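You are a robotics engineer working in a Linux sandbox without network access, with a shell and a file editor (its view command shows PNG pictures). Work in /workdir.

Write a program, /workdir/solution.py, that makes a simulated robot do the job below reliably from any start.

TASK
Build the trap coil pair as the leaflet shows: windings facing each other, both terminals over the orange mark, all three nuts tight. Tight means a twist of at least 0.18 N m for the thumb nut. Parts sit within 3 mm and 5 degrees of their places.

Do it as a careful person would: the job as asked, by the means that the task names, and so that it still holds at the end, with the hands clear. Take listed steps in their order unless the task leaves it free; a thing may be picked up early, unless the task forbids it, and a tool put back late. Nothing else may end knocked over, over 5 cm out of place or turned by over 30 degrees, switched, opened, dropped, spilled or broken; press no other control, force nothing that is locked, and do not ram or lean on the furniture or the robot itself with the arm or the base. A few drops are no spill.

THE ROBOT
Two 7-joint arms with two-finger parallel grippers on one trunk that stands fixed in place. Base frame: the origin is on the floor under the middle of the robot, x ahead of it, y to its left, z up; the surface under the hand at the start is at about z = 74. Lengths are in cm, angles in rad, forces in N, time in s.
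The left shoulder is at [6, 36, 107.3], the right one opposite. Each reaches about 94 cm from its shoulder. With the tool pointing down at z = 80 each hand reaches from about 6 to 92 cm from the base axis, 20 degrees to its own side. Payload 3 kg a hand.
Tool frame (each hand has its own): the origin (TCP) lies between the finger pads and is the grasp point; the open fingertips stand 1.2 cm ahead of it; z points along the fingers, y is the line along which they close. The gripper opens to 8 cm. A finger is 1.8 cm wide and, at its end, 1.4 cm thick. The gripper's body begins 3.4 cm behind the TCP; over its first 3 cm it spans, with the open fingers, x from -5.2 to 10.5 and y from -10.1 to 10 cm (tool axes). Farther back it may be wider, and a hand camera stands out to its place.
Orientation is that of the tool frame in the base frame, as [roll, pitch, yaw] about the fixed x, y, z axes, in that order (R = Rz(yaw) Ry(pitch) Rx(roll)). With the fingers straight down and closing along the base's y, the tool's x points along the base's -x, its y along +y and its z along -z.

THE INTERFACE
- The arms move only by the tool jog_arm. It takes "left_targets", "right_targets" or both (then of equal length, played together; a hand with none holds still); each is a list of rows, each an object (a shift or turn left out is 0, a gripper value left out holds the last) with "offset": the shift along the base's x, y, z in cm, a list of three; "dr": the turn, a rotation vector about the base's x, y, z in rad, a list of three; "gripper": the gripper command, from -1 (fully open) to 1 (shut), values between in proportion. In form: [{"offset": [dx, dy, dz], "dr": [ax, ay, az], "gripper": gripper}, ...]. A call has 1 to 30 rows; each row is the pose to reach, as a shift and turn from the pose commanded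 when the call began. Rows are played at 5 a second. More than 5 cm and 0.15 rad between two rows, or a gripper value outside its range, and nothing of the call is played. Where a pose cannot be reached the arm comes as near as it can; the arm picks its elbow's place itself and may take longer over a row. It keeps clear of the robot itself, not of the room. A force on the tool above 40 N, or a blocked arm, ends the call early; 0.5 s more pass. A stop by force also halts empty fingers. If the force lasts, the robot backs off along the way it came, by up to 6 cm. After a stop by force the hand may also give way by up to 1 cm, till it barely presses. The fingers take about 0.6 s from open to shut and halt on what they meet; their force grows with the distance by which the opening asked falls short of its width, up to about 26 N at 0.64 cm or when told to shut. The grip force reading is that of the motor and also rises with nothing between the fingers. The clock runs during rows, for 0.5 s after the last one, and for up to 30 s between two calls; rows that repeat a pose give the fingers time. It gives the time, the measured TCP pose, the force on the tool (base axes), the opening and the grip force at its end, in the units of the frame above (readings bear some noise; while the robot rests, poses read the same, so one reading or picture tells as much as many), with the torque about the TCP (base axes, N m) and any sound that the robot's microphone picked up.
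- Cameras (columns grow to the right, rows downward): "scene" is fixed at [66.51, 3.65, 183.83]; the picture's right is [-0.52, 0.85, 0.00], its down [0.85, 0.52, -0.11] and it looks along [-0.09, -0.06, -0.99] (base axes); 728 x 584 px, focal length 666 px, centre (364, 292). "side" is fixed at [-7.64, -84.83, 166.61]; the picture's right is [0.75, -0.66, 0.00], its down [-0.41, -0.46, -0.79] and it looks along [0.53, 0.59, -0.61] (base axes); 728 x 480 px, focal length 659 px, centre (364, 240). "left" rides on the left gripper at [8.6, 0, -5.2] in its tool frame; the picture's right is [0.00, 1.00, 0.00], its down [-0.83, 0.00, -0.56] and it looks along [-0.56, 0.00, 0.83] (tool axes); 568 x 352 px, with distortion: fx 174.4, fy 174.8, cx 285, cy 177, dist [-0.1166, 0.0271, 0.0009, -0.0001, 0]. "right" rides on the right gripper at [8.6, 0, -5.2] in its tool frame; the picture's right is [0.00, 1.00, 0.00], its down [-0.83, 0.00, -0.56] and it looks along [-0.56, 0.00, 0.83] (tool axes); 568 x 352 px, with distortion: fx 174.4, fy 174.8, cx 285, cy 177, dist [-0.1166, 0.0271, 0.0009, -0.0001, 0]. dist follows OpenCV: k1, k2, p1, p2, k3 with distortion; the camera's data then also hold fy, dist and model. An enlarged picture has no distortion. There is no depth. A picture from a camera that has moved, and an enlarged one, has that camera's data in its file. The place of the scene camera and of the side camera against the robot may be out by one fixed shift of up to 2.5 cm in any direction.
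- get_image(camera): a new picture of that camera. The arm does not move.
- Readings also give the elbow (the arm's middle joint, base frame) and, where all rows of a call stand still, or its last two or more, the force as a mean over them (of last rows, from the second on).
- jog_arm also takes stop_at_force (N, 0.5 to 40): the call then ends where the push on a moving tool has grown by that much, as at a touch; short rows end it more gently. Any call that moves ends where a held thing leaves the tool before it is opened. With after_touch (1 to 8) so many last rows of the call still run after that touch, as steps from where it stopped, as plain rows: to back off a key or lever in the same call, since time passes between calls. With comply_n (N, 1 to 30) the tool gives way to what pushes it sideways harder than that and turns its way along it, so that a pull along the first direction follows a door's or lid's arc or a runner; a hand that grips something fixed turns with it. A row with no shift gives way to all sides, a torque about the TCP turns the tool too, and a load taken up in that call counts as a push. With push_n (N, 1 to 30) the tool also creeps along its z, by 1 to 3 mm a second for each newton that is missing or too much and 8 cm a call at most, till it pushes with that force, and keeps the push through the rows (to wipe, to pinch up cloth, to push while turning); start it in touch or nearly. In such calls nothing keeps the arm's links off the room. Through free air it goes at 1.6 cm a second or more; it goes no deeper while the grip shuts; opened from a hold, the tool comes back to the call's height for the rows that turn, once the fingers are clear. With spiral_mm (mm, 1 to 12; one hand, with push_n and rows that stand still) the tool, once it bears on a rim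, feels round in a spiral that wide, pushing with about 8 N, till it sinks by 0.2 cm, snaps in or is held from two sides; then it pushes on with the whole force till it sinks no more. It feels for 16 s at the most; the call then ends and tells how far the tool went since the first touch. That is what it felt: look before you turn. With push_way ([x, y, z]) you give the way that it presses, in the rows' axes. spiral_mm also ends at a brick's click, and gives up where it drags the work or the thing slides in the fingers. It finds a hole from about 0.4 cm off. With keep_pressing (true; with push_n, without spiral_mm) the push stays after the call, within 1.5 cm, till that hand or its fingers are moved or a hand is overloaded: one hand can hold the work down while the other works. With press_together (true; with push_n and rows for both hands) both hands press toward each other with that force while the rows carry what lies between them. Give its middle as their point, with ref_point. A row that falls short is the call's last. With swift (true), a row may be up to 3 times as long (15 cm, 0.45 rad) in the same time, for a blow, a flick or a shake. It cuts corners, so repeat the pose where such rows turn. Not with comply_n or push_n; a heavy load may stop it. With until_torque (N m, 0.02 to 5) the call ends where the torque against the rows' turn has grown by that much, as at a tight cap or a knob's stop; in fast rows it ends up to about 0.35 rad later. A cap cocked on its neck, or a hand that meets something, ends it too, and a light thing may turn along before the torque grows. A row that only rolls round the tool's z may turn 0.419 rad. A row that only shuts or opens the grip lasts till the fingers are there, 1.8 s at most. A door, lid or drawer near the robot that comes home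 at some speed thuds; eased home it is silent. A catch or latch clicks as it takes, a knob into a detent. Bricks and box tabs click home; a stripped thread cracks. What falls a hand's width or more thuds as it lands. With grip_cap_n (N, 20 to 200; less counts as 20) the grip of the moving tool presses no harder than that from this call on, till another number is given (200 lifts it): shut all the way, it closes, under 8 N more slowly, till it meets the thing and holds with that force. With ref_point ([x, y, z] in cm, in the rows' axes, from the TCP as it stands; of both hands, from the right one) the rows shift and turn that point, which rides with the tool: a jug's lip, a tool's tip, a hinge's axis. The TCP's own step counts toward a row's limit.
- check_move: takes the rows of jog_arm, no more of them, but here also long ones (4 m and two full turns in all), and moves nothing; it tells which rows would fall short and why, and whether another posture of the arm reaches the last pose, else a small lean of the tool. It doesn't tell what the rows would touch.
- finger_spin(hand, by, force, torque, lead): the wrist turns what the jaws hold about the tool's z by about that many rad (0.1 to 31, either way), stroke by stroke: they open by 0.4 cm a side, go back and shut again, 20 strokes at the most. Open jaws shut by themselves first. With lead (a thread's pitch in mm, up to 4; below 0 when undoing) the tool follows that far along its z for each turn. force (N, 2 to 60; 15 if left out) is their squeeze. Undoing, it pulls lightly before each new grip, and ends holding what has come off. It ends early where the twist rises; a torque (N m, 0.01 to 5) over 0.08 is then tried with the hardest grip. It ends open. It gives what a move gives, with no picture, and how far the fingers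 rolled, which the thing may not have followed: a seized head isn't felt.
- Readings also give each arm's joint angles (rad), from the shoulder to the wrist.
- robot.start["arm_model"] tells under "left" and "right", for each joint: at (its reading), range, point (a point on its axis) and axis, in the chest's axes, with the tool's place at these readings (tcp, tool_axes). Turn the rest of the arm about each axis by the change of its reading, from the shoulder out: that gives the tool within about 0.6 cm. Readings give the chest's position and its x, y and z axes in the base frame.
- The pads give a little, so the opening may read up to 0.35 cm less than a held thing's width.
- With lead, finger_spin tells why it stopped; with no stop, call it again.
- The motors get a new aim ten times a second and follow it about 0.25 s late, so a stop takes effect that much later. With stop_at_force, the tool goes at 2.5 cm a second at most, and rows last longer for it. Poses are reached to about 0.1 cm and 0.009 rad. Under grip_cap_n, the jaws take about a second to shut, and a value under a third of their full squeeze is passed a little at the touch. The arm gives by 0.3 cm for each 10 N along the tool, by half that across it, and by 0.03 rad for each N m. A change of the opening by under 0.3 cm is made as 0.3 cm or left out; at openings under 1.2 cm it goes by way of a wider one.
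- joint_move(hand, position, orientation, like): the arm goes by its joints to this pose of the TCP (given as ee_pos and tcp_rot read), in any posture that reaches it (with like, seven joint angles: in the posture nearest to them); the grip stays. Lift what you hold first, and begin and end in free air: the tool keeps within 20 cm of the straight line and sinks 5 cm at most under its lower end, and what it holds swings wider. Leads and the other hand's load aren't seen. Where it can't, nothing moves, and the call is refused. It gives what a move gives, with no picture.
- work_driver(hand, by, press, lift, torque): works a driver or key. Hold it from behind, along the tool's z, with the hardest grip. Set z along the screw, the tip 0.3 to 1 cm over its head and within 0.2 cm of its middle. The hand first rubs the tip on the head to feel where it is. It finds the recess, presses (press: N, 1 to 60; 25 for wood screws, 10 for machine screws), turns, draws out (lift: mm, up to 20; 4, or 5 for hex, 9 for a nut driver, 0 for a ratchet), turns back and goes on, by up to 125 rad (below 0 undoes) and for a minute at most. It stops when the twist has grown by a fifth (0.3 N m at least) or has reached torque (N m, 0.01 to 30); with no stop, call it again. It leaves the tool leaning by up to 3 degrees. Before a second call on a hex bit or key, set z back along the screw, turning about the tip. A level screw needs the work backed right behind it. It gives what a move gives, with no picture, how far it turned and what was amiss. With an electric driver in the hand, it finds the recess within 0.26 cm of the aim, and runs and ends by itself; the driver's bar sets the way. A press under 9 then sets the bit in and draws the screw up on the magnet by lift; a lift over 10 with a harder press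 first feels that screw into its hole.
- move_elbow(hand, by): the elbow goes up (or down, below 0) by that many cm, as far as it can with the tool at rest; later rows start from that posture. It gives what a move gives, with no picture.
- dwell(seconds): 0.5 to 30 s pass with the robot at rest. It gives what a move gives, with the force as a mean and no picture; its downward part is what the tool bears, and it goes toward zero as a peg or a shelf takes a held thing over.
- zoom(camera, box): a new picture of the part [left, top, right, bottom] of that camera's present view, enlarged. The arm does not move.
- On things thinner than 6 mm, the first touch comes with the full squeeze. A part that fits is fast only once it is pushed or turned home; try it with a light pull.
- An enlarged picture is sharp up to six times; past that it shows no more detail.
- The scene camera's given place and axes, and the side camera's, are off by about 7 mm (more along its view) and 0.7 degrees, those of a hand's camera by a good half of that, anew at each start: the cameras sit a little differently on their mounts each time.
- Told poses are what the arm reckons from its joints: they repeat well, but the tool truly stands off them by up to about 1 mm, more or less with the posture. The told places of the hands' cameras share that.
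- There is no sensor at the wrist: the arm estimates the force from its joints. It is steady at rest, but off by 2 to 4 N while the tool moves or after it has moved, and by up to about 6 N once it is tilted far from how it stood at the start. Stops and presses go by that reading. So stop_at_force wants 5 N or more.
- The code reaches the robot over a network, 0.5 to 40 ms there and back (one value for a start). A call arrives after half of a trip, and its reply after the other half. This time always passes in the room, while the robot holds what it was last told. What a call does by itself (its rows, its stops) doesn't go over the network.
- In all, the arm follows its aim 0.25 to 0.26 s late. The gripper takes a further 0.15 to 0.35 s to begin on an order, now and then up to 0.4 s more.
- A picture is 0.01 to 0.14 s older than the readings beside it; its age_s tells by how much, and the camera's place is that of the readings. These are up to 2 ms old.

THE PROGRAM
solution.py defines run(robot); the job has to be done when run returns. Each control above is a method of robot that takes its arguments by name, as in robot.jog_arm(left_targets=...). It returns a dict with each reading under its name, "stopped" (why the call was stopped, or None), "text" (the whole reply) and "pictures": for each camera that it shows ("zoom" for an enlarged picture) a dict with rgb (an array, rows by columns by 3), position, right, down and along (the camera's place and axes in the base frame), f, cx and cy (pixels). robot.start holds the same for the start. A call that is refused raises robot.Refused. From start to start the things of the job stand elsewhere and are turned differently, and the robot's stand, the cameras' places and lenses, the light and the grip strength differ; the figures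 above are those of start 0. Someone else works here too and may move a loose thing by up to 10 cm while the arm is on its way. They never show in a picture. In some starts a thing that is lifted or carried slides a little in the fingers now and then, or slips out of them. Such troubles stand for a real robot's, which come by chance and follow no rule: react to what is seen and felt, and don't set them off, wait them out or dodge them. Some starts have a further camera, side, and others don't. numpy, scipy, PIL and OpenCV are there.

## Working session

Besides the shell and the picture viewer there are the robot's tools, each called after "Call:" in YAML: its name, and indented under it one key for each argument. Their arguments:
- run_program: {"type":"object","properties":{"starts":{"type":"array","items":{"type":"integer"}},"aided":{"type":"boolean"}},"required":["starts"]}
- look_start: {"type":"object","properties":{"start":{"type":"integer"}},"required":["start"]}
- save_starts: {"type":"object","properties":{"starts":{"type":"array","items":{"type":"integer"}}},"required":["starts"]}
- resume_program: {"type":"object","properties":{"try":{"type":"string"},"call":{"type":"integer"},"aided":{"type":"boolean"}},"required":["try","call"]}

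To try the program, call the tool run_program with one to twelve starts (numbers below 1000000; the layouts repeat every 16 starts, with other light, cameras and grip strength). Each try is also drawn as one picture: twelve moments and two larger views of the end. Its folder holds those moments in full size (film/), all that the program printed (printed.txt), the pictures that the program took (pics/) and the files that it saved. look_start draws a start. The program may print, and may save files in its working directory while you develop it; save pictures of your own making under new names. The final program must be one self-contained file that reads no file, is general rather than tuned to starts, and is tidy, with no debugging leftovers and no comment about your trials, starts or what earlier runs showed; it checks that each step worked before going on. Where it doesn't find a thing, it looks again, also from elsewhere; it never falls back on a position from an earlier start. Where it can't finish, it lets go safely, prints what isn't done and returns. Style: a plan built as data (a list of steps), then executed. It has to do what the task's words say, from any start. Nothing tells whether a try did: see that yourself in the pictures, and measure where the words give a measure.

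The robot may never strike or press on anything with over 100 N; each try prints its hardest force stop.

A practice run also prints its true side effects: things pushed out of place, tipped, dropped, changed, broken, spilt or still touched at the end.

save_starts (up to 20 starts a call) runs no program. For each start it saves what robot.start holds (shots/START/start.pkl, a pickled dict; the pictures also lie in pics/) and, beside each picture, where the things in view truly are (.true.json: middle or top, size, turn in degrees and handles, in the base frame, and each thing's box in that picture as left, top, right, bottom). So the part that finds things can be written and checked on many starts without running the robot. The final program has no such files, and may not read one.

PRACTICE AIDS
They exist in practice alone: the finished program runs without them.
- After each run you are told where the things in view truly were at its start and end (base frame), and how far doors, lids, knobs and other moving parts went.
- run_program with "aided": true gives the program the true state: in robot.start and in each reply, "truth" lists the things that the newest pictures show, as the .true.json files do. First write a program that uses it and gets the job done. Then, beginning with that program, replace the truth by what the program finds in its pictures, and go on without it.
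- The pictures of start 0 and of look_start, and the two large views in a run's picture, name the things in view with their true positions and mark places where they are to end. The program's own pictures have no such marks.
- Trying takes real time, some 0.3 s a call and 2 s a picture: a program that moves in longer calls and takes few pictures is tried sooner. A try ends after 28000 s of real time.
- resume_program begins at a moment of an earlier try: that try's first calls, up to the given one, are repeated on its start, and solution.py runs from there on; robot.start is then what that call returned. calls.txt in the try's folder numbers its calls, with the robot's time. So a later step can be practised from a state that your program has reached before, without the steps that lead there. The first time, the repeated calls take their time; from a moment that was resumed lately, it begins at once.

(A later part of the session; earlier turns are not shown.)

```bash
cd /workdir && cat parts/50_bench.py parts/70_plan.py
```

```text
# ---------------------------------------------------------------- what stands where, and ways past it

LEANS = np.array([0] + [way * lean for lean in (10, 17, 24, 31, 39, 46, 51) for way in (1, -1)]) * DEG
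SKEWS = np.array([0, 20, -20, 35, -35, 50, -50]) * DEG
PAD = 0.9  # half the side of a finger's pad
AMPLE, SNUG = 1.5, 0.9  # the gaps wished for: to things at large, and to the thing worked on


class Bench:
    """The things on the bench, as far as the cameras have shown them."""

    def __init__(self, corner=None, things=()):
        self.corner, self.things = corner, list(things)
        self.seated = {}  # name of a seat: (kind, pose in the base's frame)
        self.refuted = []  # things that a hand's camera did not find where they were taken to be

    def of(self, kind):
        return [thing for thing in self.things if thing.kind is kind]

    @property
    def base(self):
        return self.of(BASE_KIND)[0]

    def missing(self, kind):
        return kind.count - len(self.of(kind)) - sum(seated is kind for seated, _ in self.seated.values())

    def assembly(self, but=None):
        """The shape of the base with the parts on it."""
        return Shape(BASE, *((kind.shape, T) for name, (kind, T) in self.seated.items() if name != but))

    def seat(self, name, kind, T):
        self.seated[name] = kind, T
        self.base.shape = self.assembly()

    def bodies(self, *without):
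        return [(FIXTURES, self.corner)] + [thing.body for thing in self.things if thing not in without]

    def without(self, *parts):
        return Bench(self.corner, [thing for thing in self.things if thing not in parts])

    def touching(self, part):
        """The things that a part lies on or against."""
        points = apply(part.pose, part.shape.cloud)
        return [thing for thing in self.things if thing is not part
                and thing.shape.distance(apply(inv(thing.pose), points)).min() < (1.3 if part.askew else 0.3)]

    def level(self):
        """The height at which the hands clear everything loose."""
        return max([LEVEL] + [apply(thing.pose, thing.shape.cloud)[:, 2].max() + 3
                              for thing in self.things if thing.askew])

    def knows(self, kind, T, eye):
        """Whether a known part of this kind lies on the line of sight to one at this pose."""
        known = [thing.pose for thing in self.of(kind)] + [
            base.pose @ S for base in self.of(BASE_KIND) for seated, S in self.seated.values() if seated is kind]
        sight = apply(T, kind.shape.middle) - eye
        return any(between(apply(P, kind.shape.middle) - eye, sight) * np.linalg.norm(sight) < 0.8 for P in known)

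    def has_room(self, shape, T):
        """Whether a shape at this pose stays out of the things already known."""
        points = apply(T, shape.cloud[::len(shape.cloud) // 200 + 1])
        return all((other.distance(apply(inv(P), points)) < -0.25).mean() < 0.03 for other, P in self.bodies())

    def free_spots(self):
        """Up to three places on the mat with room all round, the best first."""
        spots = self.corner[:2, 3] + list(itertools.product(range(9, 34, 2), range(11, 56, 2)))
        taken = np.vstack([apply(T, shape.cloud[::5]) for shape, T in self.bodies()])
        room = cKDTree(taken[taken[:, 2] < LEVEL, :2]).query(spots)[0]
        worth, found = np.minimum(room, 15) - 0.1 * np.hypot(*(spots - (52, 0)).T), []
        while len(found) < 3 and (not found or worth.max() > 7):
            found.append(spots[worth.argmax()])
            worth[np.hypot(*(spots - found[-1]).T) < 14] = -np.inf
        return [shift(*spot, TABLE) for spot in found]


class Obstacles:
    def __init__(self, bodies):
        self.large = [(shape, inv(T)) for shape, T in bodies if shape.radius > 15]
        self.small = [apply(T, shape.cloud) for shape, T in bodies if shape.radius <= 15]

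    def gaps(self, bodies):
        """The distance from each obstacle to the nearest of these bodies, up to a little over AMPLE."""
        gaps = np.full(len(self.large) + len(self.small), AMPLE + 0.5)
        for shape, T in bodies:
            cloud, back = apply(T, shape.cloud), inv(T)
            low, high = cloud.min(0) - AMPLE, cloud.max(0) + AMPLE
            near = [points[((points > low) & (points < high)).all(1)] for points in self.small]
            gaps = np.minimum(gaps, [large.distance(apply(L, cloud)).min() for large, L in self.large]
                              + [shape.distance(apply(back, points)).min() if len(points) else np.inf
                                 for points in near])
        return gaps


def at_level(arm, T, hold=None):
    """The pose straight above T from which hand and load clear everything loose."""
    droop = 0.2 * hold.kind.shape.radius if hold else 0.0  # a load may slide and tip in the fingers
    return raised(T, max(0.0, arm.level + droop - lowest(arm.bodies(T, hold=hold))))


class Site:
    """What stands round a place where a hand is to go down; `worked` is measured on the spot."""

    def __init__(self, bench, *worked):
        self.worked = Obstacles([thing.body for thing in worked])
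        self.others = Obstacles(bench.bodies(*worked))

    def cost(self, arm, T, opening, hold=None):
        """How tight the way straight up from T is; infinite where it is blocked."""
        hand, wrist, tips = (lowest([body]) - TABLE for body in arm.bodies(T, opening))
        top = at_level(arm, T, hold)
        if min(hand, wrist) < 0.4 or tips < 0.05 or np.isinf(arm.strain(top)):
            return np.inf
        rise, worst = top[2, 3] - T[2, 3], 0.0
        for height in [h for h in (0, 1.5, 3, 5, 7.5) if h < rise] + [rise]:
            bodies = arm.bodies(raised(T, height), opening)
            close, wide = self.worked.gaps(bodies), self.others.gaps(bodies)
            if close.min(initial=1) < 0.12 or wide.min() < 0.4:
                return np.inf
            lacks = np.concatenate([1.5 * (SNUG - close), AMPLE - wide, [AMPLE - min(hand, wrist)]])
            worst = max(worst, (np.maximum(0, lacks) ** 2).sum())
        return 3 * worst


class Target:
    """Where a part is to go: a list of (cost, pose) that would do, and the site round them."""

    def __init__(self, site, places, lean=MOST_LEAN):
        self.site, self.lean = site, lean
        self.costs, self.places = np.array([cost for cost, _ in places]), np.reshape([T for _, T in places], (-1, 4, 4))

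    def best(self, arm, hold, limit=np.inf):
        """The cheapest of the places for a part held like this, as (cost, pose or None)."""
        goals, best = self.places @ inv(hold.pose), (np.inf, None)
        fitting = np.flatnonzero((-goals[:, 2, 2] > np.cos(self.lean)) & (self.costs < limit))
        for cost, k in sorted((self.costs[k] + arm.strain(goals[k]), k) for k in fitting):
            if cost >= limit:
                break
            cost += self.site.cost(arm, goals[k], hold.width + 1.1, hold)
            if cost < limit and arm.reaches(at_level(arm, goals[k], hold), goals[k]):
                limit, best = cost, (cost, self.places[k])
        return best


def seat_target(bench, kind, seat):
    places = [(0.0, bench.base.pose @ seat @ S) for S in kind.symmetries]
    return Target(Site(bench, bench.base), places, lean=33 * DEG)


def bench_target(bench, kind, rest, onward=lambda place: 0.0):
    """A target for letting a part come to a rest on a free spot; `onward` prices what follows from there."""
    tilts = {-rest.slack * DEG, 0.0, rest.slack * DEG}
    poses = [(abs(tilt), grounded(kind.shape, turn(y=tilt) @ rest.pose @ S))
             for tilt in tilts for S in kind.symmetries]
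    frames = [spot @ S for spot in bench.free_spots() for S in axial(8)]
    costs = [onward(frame @ rest.pose) for frame in frames]
    return Target(Site(bench), [(cost + 10 * tilt, frame @ T) for cost, frame in zip(costs, frames)
                                for tilt, T in poses if np.isfinite(cost)])


def grasps(part, cramped):
    """The tool poses in which the fingers can take a part as it lies, each with its hold and opening.

    Where it is cramped they open less, and may come down at a skew to a lying part, which swings into line.
    """
    kind, tilt, found = part.kind, part.tilt(), {}
    foot = lowest([(part.shape, inv(tilt) @ part.pose)])
    for way, S, pinch in itertools.product((1, -1), kind.symmetries, kind.pinches):
        P = inv(tilt) @ part.pose @ S
        point, closing = apply(P, pinch.point), way * P[:3, :3] @ pinch.closing
        upright = pose(point) @ turn(z=np.arctan2(closing[0], -closing[1])) @ DOWN
        if abs(closing[2]) < 0.13 and point[2] > apply(P, kind.shape.middle)[2] - 1:
            found.setdefault(style_of(upright), (upright, P, pinch.width))
    skews = SKEWS if cramped and abs(part.pose[2, 2]) < 0.5 else [0.0]
    for (upright, P, width), lean, skew in itertools.product(found.values(), LEANS, skews):
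        sine, cosine = abs(np.sin(lean)), np.cos(lean)
        lift = max(0.0, foot + kind.floor + PAD * (sine + cosine) - upright[2, 3])
        opening = (width + 2 * PAD * abs(np.sin(skew))) / np.cos(skew) + (0.8 if cramped else 1.5)
        if lift * max(sine, cosine) < PAD - 0.1 and opening < 8:
            T = raised(upright, lift) @ turn(y=lean) @ shift(z=PAD - 1.2)
            yield tilt @ upright @ turn(z=skew) @ inv(upright) @ T, Hold(kind, inv(T) @ P, width), opening


def style_of(T):
    return tuple(np.round(T[:3].ravel() + 0.013, 1))


Move = namedtuple("Move", "cost arm part grasp hold opening cramped", defaults=[None] * 6)


def pick_site(bench, part, cramped):
    return Site(bench, *(bench.things if cramped else [part, *bench.touching(part)]))


def best_move(bench, arms, part, target, cramped=False):
    """Which hand takes a part in which way, so that it can also put it on the target."""
    options = [Move(arm.strain(T) + cramped * (opening - hold.width), arm, part, T, hold, opening, cramped)
               for T, hold, opening in grasps(part, cramped) for arm in arms]
    site, best, onward = pick_site(bench, part, cramped), Move(np.inf), {}
    for move in sorted(options, key=lambda move: move.cost):
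        if move.cost >= best.cost:
            break
        arm, T, hold = move.arm, move.grasp, move.hold
        style = arm, style_of(hold.pose)
        if style not in onward:
            onward[style] = target.best(arm, hold, best.cost - move.cost)
        cost, place = move.cost + onward[style][0], onward[style][1]
        if cost < best.cost:
            cost += site.cost(arm, T, move.opening, hold)
        if cost < best.cost:
            top, goal = at_level(arm, T, hold), place @ inv(hold.pose)
            if arm.reaches(top, T, top, at_level(arm, goal, hold), goal):
                best = move._replace(cost=cost)
    return best


def leg_gap(arm, A, B, obstacles):
    """The least gap along the straight way between two poses; below zero where it leaves the arm's reach."""
    a, b = arm.coordinates(A), arm.coordinates(B)
    count = int(max(np.linalg.norm((b - a)[:3]) / 2.5, np.linalg.norm((b - a)[3:]) / 0.2)) + 2
    gap = np.inf
    for k, T in enumerate(map(tool_pose, np.linspace(a, b, count))):
        if 0 < k < count - 1 and arm.overreaches(T):
            return -1.0
        gap = min(gap, obstacles.gaps(arm.bodies(T, hold=arm.hold)).min())
        if gap < 0:
            break
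    return gap


def route(arm, goal, obstacles):
    """Poses that lead up from where the tool is and over everything to the level above a goal."""
    def via(T, back, lift, unlean):
        point = arm.coordinates(shift(-back, 0, lift) @ T) * (1, 1, 1, 1 - unlean, 1 - unlean, 1)
        return at_level(arm, tool_pose(point), arm.hold)

    start, end = (at_level(arm, T, arm.hold) for T in (arm.tool, goal))
    needed = min(1.0, *(0.9 * obstacles.gaps(arm.bodies(T, hold=arm.hold)).min() for T in (start, end)))
    detours = sorted(itertools.product((0, 7, 15), (0, 7, 15), (0, 4)), key=sum)
    for unlean, (back, forth, lift) in itertools.product((0, 1), detours):
        poses = [start, via(start, back, lift, unlean), via(end, forth, lift, unlean), end]
        if all(leg_gap(arm, A, B, obstacles) >= needed for A, B in zip(poses, poses[1:])):
            return [B for A, B in zip([arm.tool] + poses, poses) if not np.allclose(A, B, atol=0.02)]
    raise Trouble(f"there is no free way for the {arm.side} hand")


# ---------------------------------------------------------------- the plan

NUT_START = STUD_TOP - 1.0  # a nut slides this far down before its thread takes
ATTEMPTS = 7

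Step = namedtuple("Step", "title action arguments")


def mount_step(name, kind, x=0.0, y=0.0, z=0.0):
    return Step(f"put on {name}", Job.mount, (name, kind, shift(x, y, z)))


PLAN = [
    Step("calibrate the left camera", Job.calibrate, ("left",)),
    Step("calibrate the right camera", Job.calibrate, ("right",)),
    Step("align the scene camera", Job.align_scene, ()),
    mount_step("the lower coil", LOWER_COIL, z=PLATE_TOP),
    mount_step("the cell", CELL_KIND, z=POCKET_FLOOR),
    *(mount_step(f"spacer {k}", SPACER_KIND, *stud, PLATE_TOP + FLANGE) for k, stud in enumerate(STUDS, 1)),
    mount_step("the upper coil", UPPER_COIL, z=STACK_TOP - COIL_HEIGHT),
    *(mount_step(f"nut {k}", NUT_KIND, *stud, NUT_START) for k, stud in enumerate(STUDS, 1)),
    *(Step(f"tighten nut {k}", Job.tighten, (f"nut {k}",)) for k in (1, 2, 3)),
    Step("take the hands away", Job.park, ()),
]


def attempt(title, action, *arguments):
    try:
        action(*arguments)
    except (Trouble, arguments[0].robot.Refused) as trouble:
        print(f"{title}: {trouble}")
        return False
    return True


def carry_out(job, step):
    for _ in range(ATTEMPTS):
        if attempt(step.title, step.action, job, *step.arguments):
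            return True
        any(attempt("making safe", Job.make_safe, job) for _ in range(3))
    return False


def run(robot):
    job = Job(robot)
    for done, step in enumerate(PLAN):
        if not carry_out(job, step):
            attempt("taking the hands away", Job.park, job)
            print("Not done: " + "; ".join(step.title for step in PLAN[done:]))
            return
    print("The coil pair is built.")
```

```bash
cd /workdir && cat parts/60_job.py
```

```text
# ---------------------------------------------------------------- looking

FOUND, STILL_THERE = 0.47, 0.36  # least merit of a fit: of a new find, and of a thing where it is expected
CLEAR = 0.55  # with a poorer fit than this, a part may be lying askew
DOUBT = 0.12  # what a fit's merit is marked down by for being askew, or for each time it proved wrong
TIGHT, TIGHT_ENOUGH = 0.3, 0.23  # twist on a nut, in N m: as first asked, and the least where the fingers slip
PITCH = 1.0  # of a nut's thread, in mm
STROKES = (200 * DEG, 80 * DEG)  # of the wrist; the short one is for where room is lacking


class Job:
    def __init__(self, robot):
        self.robot, self.bench = robot, Bench()
        self.arms = [Arm(robot, side) for side in ("left", "right")]
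        self.cameras = {arm: Camera(robot, arm.side, arm) for arm in self.arms}
        self.scene = Camera(robot, "scene")
        self.before = None  # the last scene view in which everything was accounted for
        self.anchors = {}  # kind of coil: its pose as a hand's camera measured it

    def travel(self, arm, goal):
        """Go over everything to the level above a goal."""
        if self.bench.corner is None:
            return arm.move(goal)
        other = [(HAND, other.tool) for other in self.arms if other is not arm]
        for T in route(arm, goal, Obstacles(self.bench.bodies() + other)):
            arm.move(T, step=2.5 if arm.hold else ROW_SHIFT)

    def park(self):
        for arm in self.arms:
            if apart(arm.tool, arm.home) > 2:
                self.travel(arm, arm.home)
            arm.straighten()

    def lookouts(self):
        """The scene camera with both hands out of its way, then each hand's camera from above the bench."""
        self.park()
        yield self.scene
        for (x, y), arm in itertools.product(((45, 12), (58, 20), (52, -4)), self.arms):
            self.travel(arm, tool_pose((x, y * arm.sign, TABLE + 27, 0, 0, np.pi)))
            yield self.cameras[arm]
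            self.park()

    def survey(self, kinds=KINDS, needed=KINDS):
        """Bring the list of things up to date; what has gone from its place is looked for."""
        bench = self.bench
        for camera in self.lookouts():
            view = camera.view()
            if bench.corner is None:
                bench.corner = view.bench_corner()
            if bench.corner is None:
                continue
            if camera is self.scene:
                self.review(view, kinds)
            else:
                for kind in kinds:
                    self.search(camera, view, kind)
            if not any(bench.missing(kind) for kind in kinds):
                return self.park()
        lacking = [kind.name for kind in kinds if kind in needed and not bench.of(kind)]
        if lacking:
            raise Trouble("cannot find: " + ", ".join(lacking))

    def review(self, view, kinds):
        """Go through a view of the scene camera for things that have stayed, moved or fallen."""
        bench = self.bench
        unseen = [thing for thing in bench.things if not self.confirm(view, thing)]
        bench.things = [thing for thing in bench.things if thing not in unseen]
        for kind in kinds:
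            self.search(self.scene, view, kind)
        for thing in unseen:  # what has fallen may merely hide it
            if (bench.missing(thing.kind) and not bench.knows(thing.kind, thing.pose, view.eye)
                    and self.confirm(view, thing)):
                bench.things.append(thing)
        if not any(bench.missing(kind) for kind in KINDS) and not any(thing.askew for thing in bench.things):
            self.before = view
        for arm in self.arms:
            arm.level = bench.level()

    def confirm(self, view, thing):
        """Whether the scene camera shows a thing where it was, or has no sight of that place."""
        others = self.bench.bodies(thing)
        if thing in self.bench.refuted or view.share_shown(*thing.body, others) < 0.15:
            return thing not in self.bench.refuted
        span = (0.6, 0.6, 0, 0, 0, 0.04 * thing.shows_yaw)
        fit = view.fit(*thing.body, span, others)
        if merit(fit) < FOUND + 0.1:
            fit = self.scene.view(*thing.body).fit(*thing.body, span, others)
        if merit(fit) < (STILL_THERE if thing.kind is BASE_KIND else FOUND):
            return False
        thing.pose = fit.pose
        return True

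    def search(self, camera, view, kind):
        """Add the missing things of a kind that this camera shows, the clearest first."""
        bench = self.bench
        if not bench.missing(kind):
            return
        finds = list(self.find_resting(camera, view, kind))
        if kind.pinches and camera is self.scene and self.before:
            finds += self.find_fallen(view, kind)
        finds = [(worth - DOUBT * sum(map(thing.resembles, bench.refuted)), thing) for worth, thing in finds]
        for worth, thing in sorted(finds, key=lambda find: DOUBT * find[1].askew - find[0]):
            if worth > FOUND and bench.missing(kind) and not bench.knows(kind, thing.pose, view.eye):
                if thing.askew or bench.has_room(*thing.body):
                    bench.things.append(thing)

    def find_resting(self, camera, view, kind):
        """Things of a kind that may be at rest on the bench, each after the merit of its fit."""
        shape, others = self.bench.assembly() if kind is BASE_KIND else kind.shape, self.bench.bodies()
        for T, play in self.guesses(view, kind, shape, view.uncovered(others)):
            if view.share_shown(shape, T, others) > (0.1 if kind.sign else 0.45):
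                fit = camera.view(shape, T, 2.5).fit(shape, T, (1.3, 1.3, 0, 0, 0, play * DEG), others, count=6,
                                                     loose=(0, 0, 2 * (shape.radius > 5), 0, 0, 0))
                if fit is not NO_FIT:
                    yield merit(fit), Thing(kind, view.along_sight(shape, fit.pose, T[2, 3] - fit.pose[2, 3]), shape)

    def find_fallen(self, view, kind):
        """Parts of a kind that may lie askew or on top of other things, where the scene has changed."""
        shape = kind.shape
        for T, play in self.guesses(view, kind, shape, view.changed(self.before, shape.radius / 3)):
            fit = self.scene.view(shape, T, 3.0).fit_askew(shape, T, (1.6, 1.6, 0, 0, 0, play * DEG))
            if fit is not NO_FIT:
                yield merit(fit), Thing(kind, fit.pose, shape, askew=True)

    def guesses(self, view, kind, shape, free):
        """Poses at which a thing of this kind may be, each with the play of its yaw."""
        bench = self.bench
        if kind is SPACER_KIND:
            for stand, x in itertools.product(bench.of(STAND_KIND), PEGS):
                yield stand.pose @ shift(x, 0, STAND_TOP), 0
        xs, ys = bench.corner[0, 3] + np.arange(1, 53, 0.3), bench.corner[1, 3] + np.arange(1, 78, 0.3)
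        for rest in kind.rests:
            poses = [turn(z=yaw * DEG) @ rest.pose for yaw in rest.yaws]
            for T in view.spots(kind.sign or shape, poses, xs, ys, free, kind.count + 3):
                yield T, rest.play

    def measure(self, arm, thing, span=1.3, rivals=()):
        """Fix a thing's pose with a hand's camera; `rivals` are other poses that it may turn out to have."""
        view = self.cameras[arm].view(*thing.body, span + 0.7 + thing.askew)
        others, poses = self.bench.bodies(thing) + arm.load(), [(thing.pose, 0.1 * thing.shows_yaw), *rivals]
        fit = max((view.fit(thing.shape, T, (span, span, 0, 0, 0, play), others) for T, play in poses), key=merit)
        if thing.kind.pinches and (thing.askew or merit(fit) < CLEAR):
            free = max((view.fit_askew(thing.shape, T, (span, span, 1.5 * span, 0, 0, play))
                        for T, play in poses), key=merit)
            if merit(free) > max(FOUND, 0 if thing.askew else merit(fit) + DOUBT):
                fit, thing.askew = free, True
        if merit(fit) < STILL_THERE:
            self.bench.refuted.append(thing)
            raise Trouble(f"the {thing.kind.name} is not where it was")
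        tipped = between(fit.pose[:3, 2], thing.pose[:3, 2])
        thing.relocate(fit.pose)
        if tipped > 0.25:
            raise Trouble(f"the {thing.kind.name} lies otherwise than it seemed")

    def calibrate(self, side):
        """Find how a hand's camera truly sits, by rolling the hand above the nearer coil."""
        self.survey(COILS)
        arm = next(arm for arm in self.arms if arm.side == side)
        camera = self.cameras[arm]
        coil = max((self.bench.of(kind)[0] for kind in COILS), key=lambda thing: arm.sign * thing.pose[1, 3])
        yaw, views, poses = arm.middle_yaw(coil.pose @ DOWN), [], []
        for roll, height, span in ((0, 15, 5), (-90, 15, 2.5), (-90, 9.5, 2.5), (90, 9.5, 2.5), (90, 15, 2.5)):
            T = tool_pose((*coil.pose[:2, 3], TABLE + height, 0, 0, yaw + roll * DEG))
            if views:
                arm.move(T)
            else:
                self.travel(arm, T)
            view = camera.view(*coil.body, span)
            fit = view.fit(coil.shape, poses[0] if poses else coil.pose, (span, span, 0, 0, 0, 0.1),
                           loose=(0, 0, 1.5, 0, 0, 0), count=6)
            if fit is not NO_FIT:
                fit = max(fit, view.fit(coil.shape, fit.pose, (1, 1, 1.2, 0, 0, 0.05), loose=0.02), key=merit)
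            if merit(fit) < STILL_THERE:
                raise Trouble(f"the {coil.kind.name} is not where it was")
            views.append(view)
            poses.append(fit.pose)
            coil.pose = on_bench(poses[0])
        mount, coil.pose = fit_mount(views, poses, coil.shape)
        if min(merit(view.judge(*coil.body)) for view in views) < STILL_THERE:
            raise Trouble(f"the {side} camera's pictures do not agree")
        camera.mount, self.anchors[coil.kind] = mount, coil.pose

    def align_scene(self):
        """Find how the scene camera truly sits, from where the hands' cameras put the two coils."""
        self.bench.things = []
        self.survey(COILS)
        seen, true = (np.array([complex(*T[:2, 3]) for T in poses]) for poses in (
            [self.bench.of(kind)[0].pose for kind in COILS], [self.anchors[kind] for kind in COILS]))
        factor = (true[1] - true[0]) / (seen[1] - seen[0])
        if abs(factor - 1) > 0.07:
            self.calibrate("left")
            self.calibrate("right")
            raise Trouble("a coil was moved")
        told = self.scene.seat
        foot = true[0] + factor * (complex(*told[:2, 3]) - seen[0])
        eye = foot.real, foot.imag, TABLE + abs(factor) * (told[2, 3] - TABLE)
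        self.scene.mount = inv(told) @ pose(eye, (0, 0, np.angle(factor))) @ pose(rotvec=rotvec(told))
        self.bench = Bench()

    # ------------------------------------------------------------ handling

    def check_grip(self, arm):
        """Take account of how the part has slid and tipped in the fingers; tells whether it was made out."""
        shape, T, coil = arm.hold.kind.shape, arm.tool @ arm.hold.pose, arm.hold.kind in COILS
        view = self.cameras[arm].view(shape, T, 1.2)
        frame = pose(arm.tool[:3, 3], (0, 0, np.arctan2(-arm.tool[0, 1], arm.tool[1, 1])))  # level, y across the jaws
        fit = view.fit(shape, T, (0, 0, 1.0, 0.2 * coil, 0.15, 0), frame=frame,
                       loose=(0.05, 0.05, 0, 0.02, 0, 0.02 * coil))
        fit = max(fit, view.judge(shape, T), key=lambda fit: fit.edges)
        if fit is NO_FIT:
            return False
        if coil:
            slid = view.fit(shape, fit.pose, (0.3, 0.3, 0.3, 0.04, 0.04, 0.2), loose=0.05)
        else:
            slid = view.fit(shape, fit.pose, (0.6, 0, 0.6, 0, 0.12, 0), frame=frame, loose=(0, 0.05, 0, 0.02, 0, 0))
        if slid.edges > fit.edges + 0.06:
            fit = slid
        if merit(fit) > STILL_THERE:
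            arm.hold.pose = inv(arm.tool) @ fit.pose
        return merit(fit) > STILL_THERE

    def approach(self, move):
        """Go down round a part, measuring it anew on the way, since it may have been moved."""
        arm, part = move.arm, move.part
        grasp, name = inv(part.pose) @ move.grasp, part.kind.name
        arm.set_opening(move.opening)
        self.travel(arm, move.grasp)
        for span, rivals, height, step in ((1.3, part.look_alikes(), 2.8, 1.0), (0.8, (), 0.0, 0.3)):
            self.measure(arm, part, span, rivals)
            T = part.pose @ grasp
            moved = np.linalg.norm(T[:3, 3] - move.grasp[:3, 3]) + 4 * turned_by(T, move.grasp)
            if moved > 0.5 and np.isinf(pick_site(self.bench, part, move.cramped).cost(arm, T, move.opening)):
                raise Trouble(f"there is no room to take the {name}")
            arm.move(raised(T, arm.tool[2, 3] - T[2, 3]))
            if arm.feel_down(T[2, 3] + height, 12, step):
                raise Trouble(f"the {arm.side} hand touched something on its way to the {name}")
        arm.settle(T)
        return grasp

    def pick(self, move):
        arm, part, kind, coil = move.arm, move.part, move.part.kind, move.part.kind in COILS
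        grasp = self.approach(move)
        arm.set_opening(0)
        if abs(arm.opening - move.hold.width) > 0.35:
            raise Trouble(f"the {arm.side} hand did not get hold of the {kind.name}")
        if coil:
            self.measure(arm, part, 0.4)
        held = inv(arm.tool) @ part.pose @ grasp @ move.hold.pose
        if not coil:
            held[1, 3] = move.hold.pose[1, 3]  # the fingers have centred it
        arm.hold = Hold(kind, held, move.hold.width)
        self.bench.things.remove(part)
        arm.move(raised(arm.tool, 2.5), step=0.7)

    def aim(self, arm, target):
        """The best place of a target for the held part."""
        place = target.best(arm, arm.hold)[1]
        if place is None:
            raise Trouble(f"the {arm.hold.kind.name} cannot be put in its place as it is held")
        return place

    def look_past_load(self, arm):
        """Shift the hand, if need be, until its camera sees enough of the base beside what it holds."""
        base, view, options = self.bench.base, self.cameras[arm].view(), []
        obstacles = Obstacles(self.bench.bodies())
        for x, y in itertools.product((0, -4, -8), (0, 5, -5)):
            step = shift(*arm.tool[:2, :2] @ (x, y))
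            T = step @ arm.tool
            if np.isfinite(arm.strain(T)) and leg_gap(arm, arm.tool, T, obstacles) > 0.8:
                shown = view.share_shown(base.shape, inv(step) @ base.pose, arm.load())
                options.append((shown - 0.03 * np.hypot(x, y), T))
        if options:
            arm.move(max(options, key=lambda option: option[0])[1], step=2.5)

    def insert(self, arm, seat):
        """Bring the held part over its seat and lower it until it rests there."""
        bench, hold, kind = self.bench, arm.hold, arm.hold.kind
        place = inv(bench.base.pose) @ self.aim(arm, seat_target(bench, kind, seat))
        self.travel(arm, bench.base.pose @ place @ inv(hold.pose))
        if kind in COILS:
            self.look_past_load(arm)
        self.measure(arm, bench.base)
        if not self.check_grip(arm):
            raise Trouble(f"the {kind.name} does not sit right in the {arm.side} hand")
        goal = bench.base.pose @ place @ inv(hold.pose)
        if np.isinf(Site(bench, bench.base).cost(arm, goal, hold.width + 1.1)):
            raise Trouble(f"the hand has no room at the place of the {kind.name}")
        self.travel(arm, goal)
        entry = kind.entry - seat[2, 3]
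        if arm.feel_down(goal[2, 3] + entry + 0.6, 10, step=1.0):
            raise Trouble(f"the {kind.name} touched something above its place")
        arm.settle(raised(goal, entry + 0.6), hold.pose[:3, 3])
        self.work_down(arm, bench.base.pose @ place, entry)

    def work_down(self, arm, place, entry):
        """Lower the held part to its place; it meets its guide `entry` above that."""
        hold, force, options, stuck = arm.hold, 7, {}, 0

        def short():
            return (arm.tool @ hold.pose)[2, 3] - place[2, 3]

        while stuck < 5:
            before = short()
            arm.feel_down(arm.tool[2, 3] - before - 0.7, force, **options)
            if short() < -0.55 and not arm.stopped:
                raise Trouble(f"the {hold.kind.name} finds nothing to rest on")
            if short() < 0.35 or (seen := self.check_grip(arm)) and short() < 0.35:
                return
            if hold.kind in COILS and (not seen or between((arm.tool @ hold.pose)[:3, 2], UP) > 12 * DEG):
                raise Trouble(f"the {hold.kind.name} tips over a stud")
            stuck = stuck + 1 if short() > before - 0.2 else 0
            if stuck in (1, 3) and short() > entry - 0.5:
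                arm.jog([{}] * 3, push_n=7, spiral_mm=4, push_way=[0, 0, -1])
            force, options = (12 + 2 * stuck, {"comply_n": 4}) if short() < entry - 0.5 else (10, {})
        raise Trouble(f"the {hold.kind.name} does not go down")

    def release(self, arm):
        """Let go of the held part and take the hand up from it."""
        width, arm.hold = arm.hold.width, None
        arm.set_opening(width + 1.1)
        arm.move(raised(arm.tool, 2.0), step=0.7)
        arm.move(at_level(arm, raised(arm.tool, 3.0)), step=1.5)

    def put_down(self, arm, target):
        """Set the held part on the mat."""
        goal = self.aim(arm, target) @ inv(arm.hold.pose)
        self.travel(arm, goal)
        if not arm.feel_down(goal[2, 3] + 1.0, 10, step=1.0):
            arm.feel_down(goal[2, 3] - 0.3, 6, step=0.2)
        self.release(arm)

    def rearrange(self, parts, seat):
        """Move a part that no hand can bring straight to its seat to where and how it is better to take."""
        kind = parts[0].kind
        for cramped, (k, rest), part in itertools.product((False, True), enumerate(kind.rests), parts):
            bench = self.bench.without(part)
            onward = bench_target(bench, kind, kind.rests[k - 1]) if k else seat_target(bench, kind, seat)
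            target = bench_target(bench, kind, rest, lambda place: best_move(
                bench, self.arms, Thing(kind, place, kind.shape), onward).cost)
            move = best_move(self.bench, self.arms, part, target, cramped)
            if move.arm:
                self.pick(move)
                return self.put_down(move.arm, target)
        raise Trouble(f"neither hand can take the {kind.name}")

    def next_move(self, kind, seat):
        """A move to the seat for one of the parts of a kind, the far ones first, since they fit fewer seats."""
        bench = self.bench
        for _ in range(4):
            self.survey(needed=[LEAFLET_KIND, BASE_KIND, kind])
            parts = sorted(bench.of(kind), key=lambda part: -np.hypot(*part.pose[:2, 3]))
            parts = [part for part in parts if bench.base in bench.touching(part)] or parts
            for part in parts:
                move = best_move(bench, self.arms, part, seat_target(bench.without(part), kind, seat))
                if move.arm:
                    return move
            self.rearrange(parts, seat)
        raise Trouble(f"no hand can bring the {kind.name} to its place")

    def hover(self, point):
        """Bring a free hand above a point to turn a nut there; returns the arm, its first pose and its stroke."""
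        site, options = Site(self.bench, self.bench.base), []
        for arm, stroke, middle in itertools.product(self.arms, STROKES, np.array([0, -35, 35, -90, 90]) * DEG):
            yaw = arm.middle_yaw(pose(point) @ DOWN) + middle
            sweep = [tool_pose((*point, 0, 0, yaw + roll)) for roll in np.linspace(stroke / 2, -stroke / 2, 11)]
            cost = max(arm.strain(T) + site.cost(arm, T, 4.0) for T in sweep) + 15 / stroke
            options.append((cost, arm, sweep[0], sweep[-1], stroke))
        for cost, arm, first, last, stroke in sorted(options, key=lambda option: option[0]):
            if np.isfinite(cost) and arm.reaches(at_level(arm, first), first, last):
                arm.set_opening(4.0)
                self.travel(arm, first)
                return arm, first, stroke
        raise Trouble("neither hand has room to turn the nut")

    def height_over_seat(self, arm, name, kind, seat):
        """How far above its seat the hand's camera shows a part to be; None where it does not show it."""
        base, camera, rest = self.bench.base, self.cameras[arm], self.bench.assembly(but=name)
        fit = camera.view(*base.body, 1.0).fit(rest, base.pose, (0.6, 0.6, 0, 0, 0, 0.05),
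                                               [(kind.shape, base.pose @ seat)])
        if merit(fit) > STILL_THERE:
            base.pose = fit.pose
        T = raised(base.pose @ seat, 0.3)
        fit = camera.view(kind.shape, T, 1.5).fit(kind.shape, T, (0, 0, 0.9, 0, 0, 0), [(rest, base.pose)],
                                                  loose=(0.03, 0.03, 0, 0.01, 0.01, 0))
        return (inv(base.pose @ seat) @ fit.pose)[2, 3] if merit(fit) > STILL_THERE else None

    def spin(self, arm, T, height, stroke, twist):
        """Turn a nut down by `height`, to where T grips it, and somewhat on; tells whether it bore the twist."""
        arm.move(at_level(arm, raised(T, height)))
        if arm.feel_down(T[2, 3] + height, 12, step=0.6):
            raise Trouble(f"the {arm.side} hand touched something on its way to the nut")
        drop, borne = PITCH / 10 * stroke / (2 * np.pi), False
        for left in np.arange(height, -2 * drop, -drop):
            arm.move(raised(T, max(0.0, left)))
            arm.settle(raised(T, max(0.0, left)))
            arm.read(self.robot.finger_spin(hand=arm.side, by=stroke, force=60, torque=twist, lead=PITCH))
            borne |= "rose to the torque" in arm.stopped
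        arm.move(raised(arm.tool, 4.0), step=1.0)
        self.travel(arm, T)
        return borne

    # ------------------------------------------------------------ steps

    def mount(self, name, kind, seat):
        """Bring a part of this kind to a seat, given in the base's frame."""
        bench, move = self.bench, self.next_move(kind, seat)
        self.pick(move)
        self.insert(move.arm, seat)
        self.release(move.arm)
        height = self.height_over_seat(move.arm, name, kind, seat)
        if height is None or height > 0.25:
            bench.things.append(Thing(kind, raised(bench.base.pose @ seat, height or 0), kind.shape))
            raise Trouble(f"{name} is not down in its place")
        bench.seat(name, kind, seat)

    def tighten(self, name):
        """Run a nut down its stud and tighten it."""
        bench = self.bench
        self.survey(needed=[LEAFLET_KIND, BASE_KIND])
        home = shift(*bench.seated[name][1][:2, 3], STACK_TOP)
        arm, T, stroke = self.hover(apply(bench.base.pose @ home, (0, 0, 1.4)))
        grasp, twist, borne = inv(bench.base.pose) @ T, TIGHT, False
        for _ in range(7):
            height = self.height_over_seat(arm, name, NUT_KIND, home)
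            if height is None:
                raise Trouble(f"{name} is not on its stud")
            bench.seat(name, NUT_KIND, raised(home, height))
            if height < 0.15:
                if borne:
                    return bench.seat(name, NUT_KIND, home)
                twist = max(TIGHT_ENOUGH, twist - 0.03)
            borne = self.spin(arm, bench.base.pose @ grasp, max(0.0, height), stroke, twist)
        raise Trouble(f"{name} does not come tight on the coil")

    def make_safe(self):
        """Put down what is held and take the hands up, open."""
        for arm in self.arms:
            if arm.hold:
                kind, (body,) = arm.hold.kind, arm.load()
                arm.move(at_level(arm, arm.tool, arm.hold), step=0.7)
                targets = [bench_target(self.bench, kind, rest) for rest in kind.rests + [Rest(body[1])]]
                self.put_down(arm, next((target for target in targets if target.best(arm, arm.hold)[0] < np.inf),
                                        targets[0]))
            elif lowest(arm.bodies(arm.tool)) < arm.level - 1:
                if arm.squeeze > 5:
                    arm.set_opening(arm.opening + 1.1)
                arm.move(at_level(arm, arm.tool), step=1.0)
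```

```bash
cd /workdir && ls runs | grep 022 | head -20; cat dev/lg.sh; cat dev/hook.py; d=$(ls -d runs/022*start16); grep -n "SHORT\|not reach" $d/log.txt | head -20; cat $d/printed.txt | tail -30
```

```text
022_start12
022_start13
022_start14
022_start15
022_start16
022_start17
022_start18
022_start21
022_start23
022_start24
022_start26
022_start27
#!/bin/bash
# lg.sh RUN_FOLDER 'start pattern' [lines] : the log from a pattern on, without routine confirmations
sed -n "/$2/,\$p" /workdir/runs/$1/log.txt | grep -v "_confirm_" | grep -vP "fit \d+_g_\S+ .* d\[\s*-?0\.\d?\d?\s+-?0\.\d?\d?\s+-?0\.\s*\].* m(0\.[5-9]|1)" | awk '/veto/{v++; if(v>3) next} !/veto/{v=0} {print}' | cut -c1-${4:-210} | head -${3:-40}


# ======== dev only
import os, pickle, time, traceback, sys, warnings
warnings.simplefilter('ignore')
np.set_printoptions(precision=2, suppress=True, linewidth=200)
_L = {'n': 0, 'clock': 0.0, 'truth': None, 'f': None}
def log(*a):
    if _L['f'] is None: _L['f'] = open('log.txt', 'w')
    print(f"[{_L['clock']:.0f}]", *a, file=_L['f'], flush=True)
def desc(T): return None if T is None else f"{T[:3,3]} {Rotation.from_matrix(T[:3,:3]).as_euler('xyz',degrees=True).round(1)}"
def _name(shape):
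    for k in KINDS:
        if k.shape is shape: return k.name.replace(' ', '_')
    return 'assembly'
def _overlay(view, shape, T, others):
    im = view.rgb.copy()
    if T is None: return im
    p, w = view.contour(shape, T, others, 5)
    if not len(p): return im
    W = apply(T, p); slack = max(1, .04 * view.pixels_per_cm(apply(T, shape.middle)))
    n, o, s = view.edge_offsets(W, w @ T[:3, :3].T, slack + .5)
    for q, ok in zip(view.project(W), (s > 0) & (abs(o) < slack)):
        cv2.circle(im, tuple(np.round(q * 16).astype(int).tolist()), 10, (0, 255, 255) if ok else (255, 0, 0), -1, cv2.LINE_AA, 4)
    return im
def _logged(fn, mark):
    def g(self, shape, T, span, *a, **kw):
        if _L.get('inner'): return fn(self, shape, T, span, *a, **kw)
        others = a[0] if a else ()
        _L['inner'] = True
        try: t = time.process_time(); f = fn(self, shape, T, span, *a, **kw)
        finally: _L['inner'] = False
        who = sys._getframe(1).f_code.co_name
        if who.startswith('<'): who = sys._getframe(2).f_code.co_name
        if who == 'confirm' and merit(f) > FOUND + .1: return f
        _L['n'] += 1; tag = f"{_L['n']:03d}_{who}{mark}_{_name(shape)}"
        cv2.imwrite(f'dbg_{tag}.jpg', _overlay(self, shape, f.pose if f.pose is not None else T, others)[..., ::-1])
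        d = '' if f.pose is None else f"d{f.pose[:3,3]-T[:3,3]} r{np.degrees(rotvec(f.pose@inv(T))).round(1)}"
        if mark and f.pose is not None: d = f"mid {apply(f.pose, shape.middle)} tilt {np.degrees(between(f.pose[:3,2], UP)):.0f} {_near(apply(f.pose, shape.middle))}"
        log(' fit', tag, desc(f.pose), d, f'e{f.edges:.2f} c{f.colour:.2f} s{f.seen:.2f} m{merit(f):.2f} {time.process_time()-t:.1f}s')
        if SAVE:
            pickle.dump(dict(pic=self.pic, told=self.told, mount=inv(self.told) @ self.camera, mat=self.mat, tool=self.blockers[0][1] if self.blockers else None, opening=self.opening,
                         name=_name(shape), seated=[(k.name, S) for k, S in _L['job'].bench.seated.values()], T=T, span=span, kw=kw, fit=tuple(f), truth=self.truth,
                         others=[(_name(s) if s is not FIXTURES else 'fixtures', P) for s, P in (others or _L['job'].bench.bodies() if mark else others)]), open(f'dbg_{tag}.pkl', 'wb'))
        return f
    return g
View.fit = _logged(View.fit, ''); View.fit_askew = _logged(View.fit_askew, '-askew')
_sf = Job.find_fallen
def _sf2(self, view, kind):
    _L['n'] += 1; tag = f"{_L['n']:03d}_fallen_{_name(kind.shape)}"; log(' search_fallen', tag, _nuts({'lower coil': 'trap', 'upper coil': 'trap'}.get(kind.name, kind.name)))
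    cv2.imwrite(f'dbg_{tag}.jpg', np.hstack([view.rgb, (view.rgb * (0.25 + 0.75 * view.changed(self.before))[..., None]).astype(np.uint8)])[..., ::-1])
    pickle.dump(dict(pic=view.pic, before=self.before.pic, told=view.told, mount=inv(view.told) @ view.camera, mat=view.mat, tool=None, name=_name(kind.shape), truth=view.truth, corner=self.bench.corner,
                     seated=[(k.name, S) for k, S in self.bench.seated.values()], others=[(_name(s) if s is not FIXTURES else 'fixtures', P) for s, P in self.bench.bodies()]), open(f'dbg_{tag}.pkl', 'wb'))
    return list(_sf(self, view, kind))
Job.find_fallen = _sf2
_vinit = View.__init__
def _vinit2(self, picture, *a): _vinit(self, picture, *a); self.pic = picture; self.truth = _L['truth']; self.opening = None
View.__init__ = _vinit2
_cview = Camera.view
def _cview2(self, *a, **k):
    v = _cview(self, *a, **k); v.opening = self.arm.opening if self.arm else None; return v
Camera.view = _cview2
class _Robot:
    def __init__(s, r): s._r = r; s.start = r.start; s.Refused = r.Refused
    def __getattr__(s, name):
        def call(**kw):
            r = getattr(s._r, name)(**kw); _L['clock'] = r.get('clock', _L['clock']); _L['truth'] = r.get('truth')
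            if name == 'check_move':
                _L['checks'] = _L.get('checks', 0) + 1
                if 'fall short' in r['text']: log('  veto', r['text'][:170].replace('\n', ' '))
            if name == 'joint_move': log('  joint_move', kw['hand'], r['stopped'], r[kw['hand'] + '_joint angles'])
            if name in ('jog_arm', 'finger_spin'):
                _L['text'] = r['text']
                h = kw.get('hand') or ('left' if 'left_targets' in kw else 'right'); rows = kw.get(h + '_targets', [])
                o = {k: v for k, v in kw.items() if not k.endswith('targets')}
                extra = [l for l in r['text'].split('\n') if not l.startswith(('clock', 'left', 'right', 'chest', 'stops so far', 'stopped')) and l.strip()]
                if o or r['stopped'] or extra or (rows and 'gripper' in rows[0]) or VERBOSE:
                    log('  ', h[0], len(rows), o or '', r[h + '_ee_pos'], r[h + '_tcp_rot'], 'F', r[h + '_ft_force'], 'Tz', r[h + '_ft_torque'][2], 'op', r[h + '_opening'], r[h + '_grasp_force'], (r['stopped'] or '')[:75].replace('the force on the tool changed by as much as was asked', 'TOUCH'), str(extra)[:300] if extra else '', r[h + '_joint angles'] if name == 'finger_spin' else '', _nuts() if name == 'finger_spin' else '')
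            return r
        return call
def _wrap(cls, name, show=None):
    f = getattr(cls, name)
    def g(self, *a, **k):
        log(name, show(self, *a) if show else ''); return f(self, *a, **k)
    setattr(cls, name, g)
_wrap(Job, 'pick', lambda s, m: f"{m.arm.side} {m.part.kind.name} {desc(m.part.pose)} tool {m.arm.coordinates(m.grasp)}")
for _n in ('insert', 'release', 'put_down', 'rearrange'): _wrap(Job, _n)
_cg = Job.check_grip
def _cg2(self, arm):
    hold = arm.hold; old = hold.pose; ok = _cg(self, arm); m = hold.kind.shape.middle
    log('  grip change', hold.kind.name, ok, apply(hold.pose, m) - apply(old, m), np.degrees(rotvec(hold.pose @ inv(old))).round(1), 'held', apply(arm.tool @ hold.pose, m), _near(apply(arm.tool @ hold.pose, m)))
    return ok
Job.check_grip = _cg2
def _near(p):
    c = [t for t in (_L['truth'] or []) if 'centre' in t]
    if not c: return ''
    t = min(c, key=lambda t: np.linalg.norm(t['centre'] - p)); return f"true {t['name']} {t['centre']} y{t.get('yaw')} t{t.get('tilt')}"
_of = Job.height_over_seat
def _of2(self, arm, name, kind, seat):
    o = _of(self, arm, name, kind, seat); log('  height', kind.name, o and round(o, 2), _nuts() if kind is NUT_KIND else ''); return o
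Job.height_over_seat = _of2
def _nuts(word='nut'): return ' '.join(f"{t['centre']}y{t.get('yaw')}t{t.get('tilt')}" for t in (_L['truth'] or []) if word in t['name'] and 'stand' not in t['name'] and 'centre' in t)
_gl = Arm.glide
def _gl2(self, T, step, **o):
    _gl(self, T, step, **o)
    if not self.stopped and (np.linalg.norm(self.tool[:3, 3] - T[:3, 3]) > 0.5 or turned_by(self.tool, T) > 0.04):
        log('  SHORT', self.coordinates(T), self.coordinates(self.tool), 'str %.1f' % self.stretch(T), [l for l in _L['text'].split('\n') if l.startswith(self.side + '_j') or not l.startswith(('clock', 'left', 'right', 'chest'))])
Arm.glide = _gl2
_rd = Arm.read
def _rd2(self, reply):
    hold = self.hold
    try: _rd(self, reply)
    except Trouble:
        log('SLIP', hold.kind.name, 'tool', self.coordinates(self.tool), 'since grip %.1f' % (_L['clock'] - _L.get('t0', 0)), 'from', _L.get('p0'), [f.name for f in traceback.extract_stack()[::-1][2:7]])
        _L['job'].robot.dwell(seconds=1.5); _L['job'].cameras[self].view(); log('SLIP now', _nuts({'lower coil': 'trap', 'upper coil': 'trap'}.get(hold.kind.name, hold.kind.name)))
        raise
    if self.hold is None: _L['t0'] = _L['clock']; _L['p0'] = self.tool[:3, 3]
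Arm.read = _rd2
_fm = fit_mount
def fit_mount(*a):
    m, T = _fm(*a); log('mount', m[:3, 3], np.degrees(rotvec(m)), desc(T)); return m, T
_bm = best_move
def best_move(*a):
    t = time.process_time(); m = _bm(*a)
    if a[2] in a[0].things: log(f'best_move {time.process_time()-t:.1f}s cost {m.cost:.1f} cramped {m.cramped} opening {m.opening} checks', _L.get('checks'))
    return m
_attempt = attempt
def attempt(title, action, *arguments):
    _L['job'] = arguments[0]; log('==', title)
    def act(*a):
        try: action(*a)
        except Exception as e: log('TROUBLE', repr(e), ' < '.join(f.name for f in traceback.extract_tb(e.__traceback__)[::-1][:5])); raise
    return _attempt(title, act, *arguments)
_run = run
def run(robot):
    _run(_Robot(robot)); log('end')
SAVE, VERBOSE = True, False
342:[557]   SHORT [ 40.    52.   104.     0.    -0.     3.14] [44.21 28.99 94.1  -0.63 -0.18  2.18] str 33.6 ['left_joint angles: [-1.321, 0.536, 1.208, 2.314, -2.85, -0.567, 1.758]']
343:[558]   SHORT [ 40.    52.   104.     0.    -0.     3.14] [44.04 29.44 94.26 -0.61 -0.18  2.21] str 33.6 ['left_joint angles: [-1.333, 0.504, 1.211, 2.321, -2.838, -0.572, 1.77]']
344:[558] TROUBLE Trouble('the left arm did not reach its pose') move < travel < park < lookouts < survey
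347:[559]   SHORT [ 40.    52.   104.     0.    -0.     3.14] [43.89 29.9  94.37 -0.59 -0.19  2.23] str 33.6 ['left_joint angles: [-1.346, 0.48, 1.211, 2.328, -2.826, -0.578, 1.78]']
348:[560]   SHORT [ 40.    52.   104.     0.    -0.     3.14] [43.68 30.3  94.38 -0.58 -0.2   2.26] str 33.6 ['left_joint angles: [-1.382, 0.483, 1.251, 2.335, -2.868, -0.567, 1.845]']
349:[560] TROUBLE Trouble('the left arm did not reach its pose') move < travel < park < lookouts < survey
352:[561]   SHORT [ 40.    52.   104.     0.    -0.     3.14] [43.57 30.7  94.48 -0.56 -0.2   2.28] str 33.6 ['left_joint angles: [-1.396, 0.464, 1.255, 2.342, -2.859, -0.571, 1.848]']
353:[562]   SHORT [ 40.    52.   104.     0.    -0.     3.14] [43.37 31.22 94.6  -0.55 -0.21  2.31] str 33.6 ['left_joint angles: [-1.421, 0.44, 1.264, 2.353, -2.843, -0.571, 1.852]']
354:[562] TROUBLE Trouble('the left arm did not reach its pose') move < travel < park < lookouts < survey
357:[563]   SHORT [ 40.    52.   104.     0.    -0.     3.14] [43.23 31.69 94.56 -0.53 -0.21  2.33] str 33.6 ['left_joint angles: [-1.428, 0.415, 1.258, 2.358, -2.833, -0.576, 1.866]']
358:[564]   SHORT [ 40.    52.   104.     0.    -0.     3.14] [43.08 32.06 94.72 -0.52 -0.21  2.36] str 33.6 ['left_joint angles: [-1.463, 0.412, 1.297, 2.361, -2.861, -0.572, 1.918]']
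359:[564] TROUBLE Trouble('the left arm did not reach its pose') move < travel < park < act
put on the cell: dropped on purpose
put on spacer 1: dropped on purpose
put on spacer 2: dropped on purpose
put on spacer 2: the left arm did not reach its pose
put on spacer 2: the left arm did not reach its pose
put on spacer 2: the left arm did not reach its pose
taking the hands away: the left arm did not reach its pose
Not done: put on spacer 2; put on spacer 3; put on the upper coil; put on nut 1; put on nut 2; put on nut 3; take the hands away
```

```bash
cd /workdir && cat dev/gremlin2.py; cat dev/sub.py; cat dev/t30.py; cat dev/build.sh
```

```text
_ins = Job.insert
def _ins2(self, arm, seat):
    if 'rng' not in _L: _L['rng'] = np.random.default_rng(int(abs(self.robot.start['left_ee_pos'][0] * 1000 + self.robot.start['pictures']['scene']['rgb'].sum())) + SEED)
    rng, bench, hold = _L['rng'], self.bench, arm.hold; key = len(bench.seated)
    if _L.get('dropped') != key and rng.random() < CHANCE.get(hold.kind.name, 0):
        _L['dropped'] = key
        goal = at_level(arm, self.aim(arm, seat_target(bench, hold.kind, seat)) @ inv(hold.pose), hold)
        arm.move(at_level(arm, arm.tool, hold), step=2.5)
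        a, b = arm.coordinates(arm.tool), arm.coordinates(goal); d = np.linalg.norm((b - a)[:3])
        s = min(d, rng.uniform(0, 1.5) if rng.random() < TOP else rng.uniform(0, FAR)) / d
        if s * d > .3: self.travel(arm, tool_pose(a + s * (b - a)))
        v = unit(b[:3] - a[:3]) * rng.uniform(0, .8); p = arm.tool[:2, 3].copy(); arm.hold = None
        g = float(np.clip(1 - (hold.width + .8) / 4, -1, 1))
        arm.jog([dict(offset=(v * k).tolist(), gripper=g if k == 0 else g) for k in (.3, 1, 2, 3, 4, 4.3)])
        self.robot.dwell(seconds=2); self.cameras[arm].view()
        log('DROP', hold.kind.name, f'{s*d:.0f}/{d:.0f}', p, 'now', _nuts({'lower coil': 'trap', 'upper coil': 'trap'}.get(hold.kind.name, hold.kind.name)))
        raise Trouble('dropped on purpose')
    _ins(self, arm, seat)
Job.insert = _ins2
SEED, TOP, FAR = 1, .5, 12
CHANCE = {'lower coil': .4, 'cell': .7, 'spacer': .6, 'upper coil': .5, 'nut': .6}
PLAN = PLAN[:12] + PLAN[-1:]; ATTEMPTS = 4
J='/workdir/parts/60_job.py'; V='/workdir/parts/20_vision.py'; K='/workdir/parts/30_kinds.py'; B='/workdir/parts/50_bench.py'
S='/workdir/parts/10_shapes.py'; R='/workdir/parts/40_robot.py'; P='/workdir/parts/70_plan.py'; H='/workdir/parts/00_head.py'
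def sub(f, a, b):
    s=open(f).read(); assert s.count(a)==1,(f,a,s.count(a)); open(f,'w').write(s.replace(a,b))
def between(f, a, b, new):
    s=open(f).read(); assert s.count(a)==1,(f,a,s.count(a)); i=s.index(a); j=s.index(b,i+1); open(f,'w').write(s[:i]+new+s[j:])
from t29 import *
def plan(job,b,part):
    job.bench=b; got=[]
    job.pick=lambda m: got.append(m); job.put_down=lambda *a: None
    seat=[st.arguments[2] for st in PLAN[3:12] if st.arguments[1] is part.kind and st.arguments[0] not in b.seated][0]
    m=best_move(b,job.arms,part,seat_target(b.without(part),part.kind,seat))
    if m.arm: return 'direct'
    try: job.rearrange([part],seat)
    except Trouble: return 'NONE'
    m=got[0]; return f'{m.arm.side[0]} cr{int(m.cramped)} op{m.opening:.1f} lean{lean_of(m.grasp)/DEG:.0f} c{m.cost:.0f}'
if sys.argv[1]=='coil':
    res={}
    for k in range(16):
        rng=np.random.default_rng(k); job=Job(R(k))
        for a in job.arms: a.tool=a.home
        for kind,n in ((LOWER_COIL,0),(UPPER_COIL,5)):
            for _ in range(5):
                b=true_bench(k)
                for st in PLAN[3:3+n]:
                    b.things.remove(b.of(st.arguments[1])[0]); b.seat(*st.arguments)
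                part=b.of(kind)[0]; obs=Obstacles(b.bodies(part)); P=part.pose
                for _ in range(50):
                    part.pose=shift(*rng.normal(0,3.5,2))@P@turn(z=rng.normal(0,.25))
                    if obs.gaps([part.body]).min()>0: break
                r=plan(job,b,part); res.setdefault((kind.name,r[:5]),[]).append(k)
    print({k:(len(v) if k[1]=='direc' else v) for k,v in res.items()})
else:
    for k,job,b,part in bad(sys.argv[1]):
        t=time.time(); print(k,part.kind.name,part.middle[:2].round(1),plan(job,b,part),f'{time.time()-t:.0f}s',flush=True)
#!/bin/bash
# build.sh [final | python line appended to the dev build]
cd /workdir
cat parts/*.py > solution.py
if [ "$1" != final ]; then cat dev/hook.py >> solution.py; echo "$1" >> solution.py; fi
python -c "import solution" && rm -rf __pycache__
```

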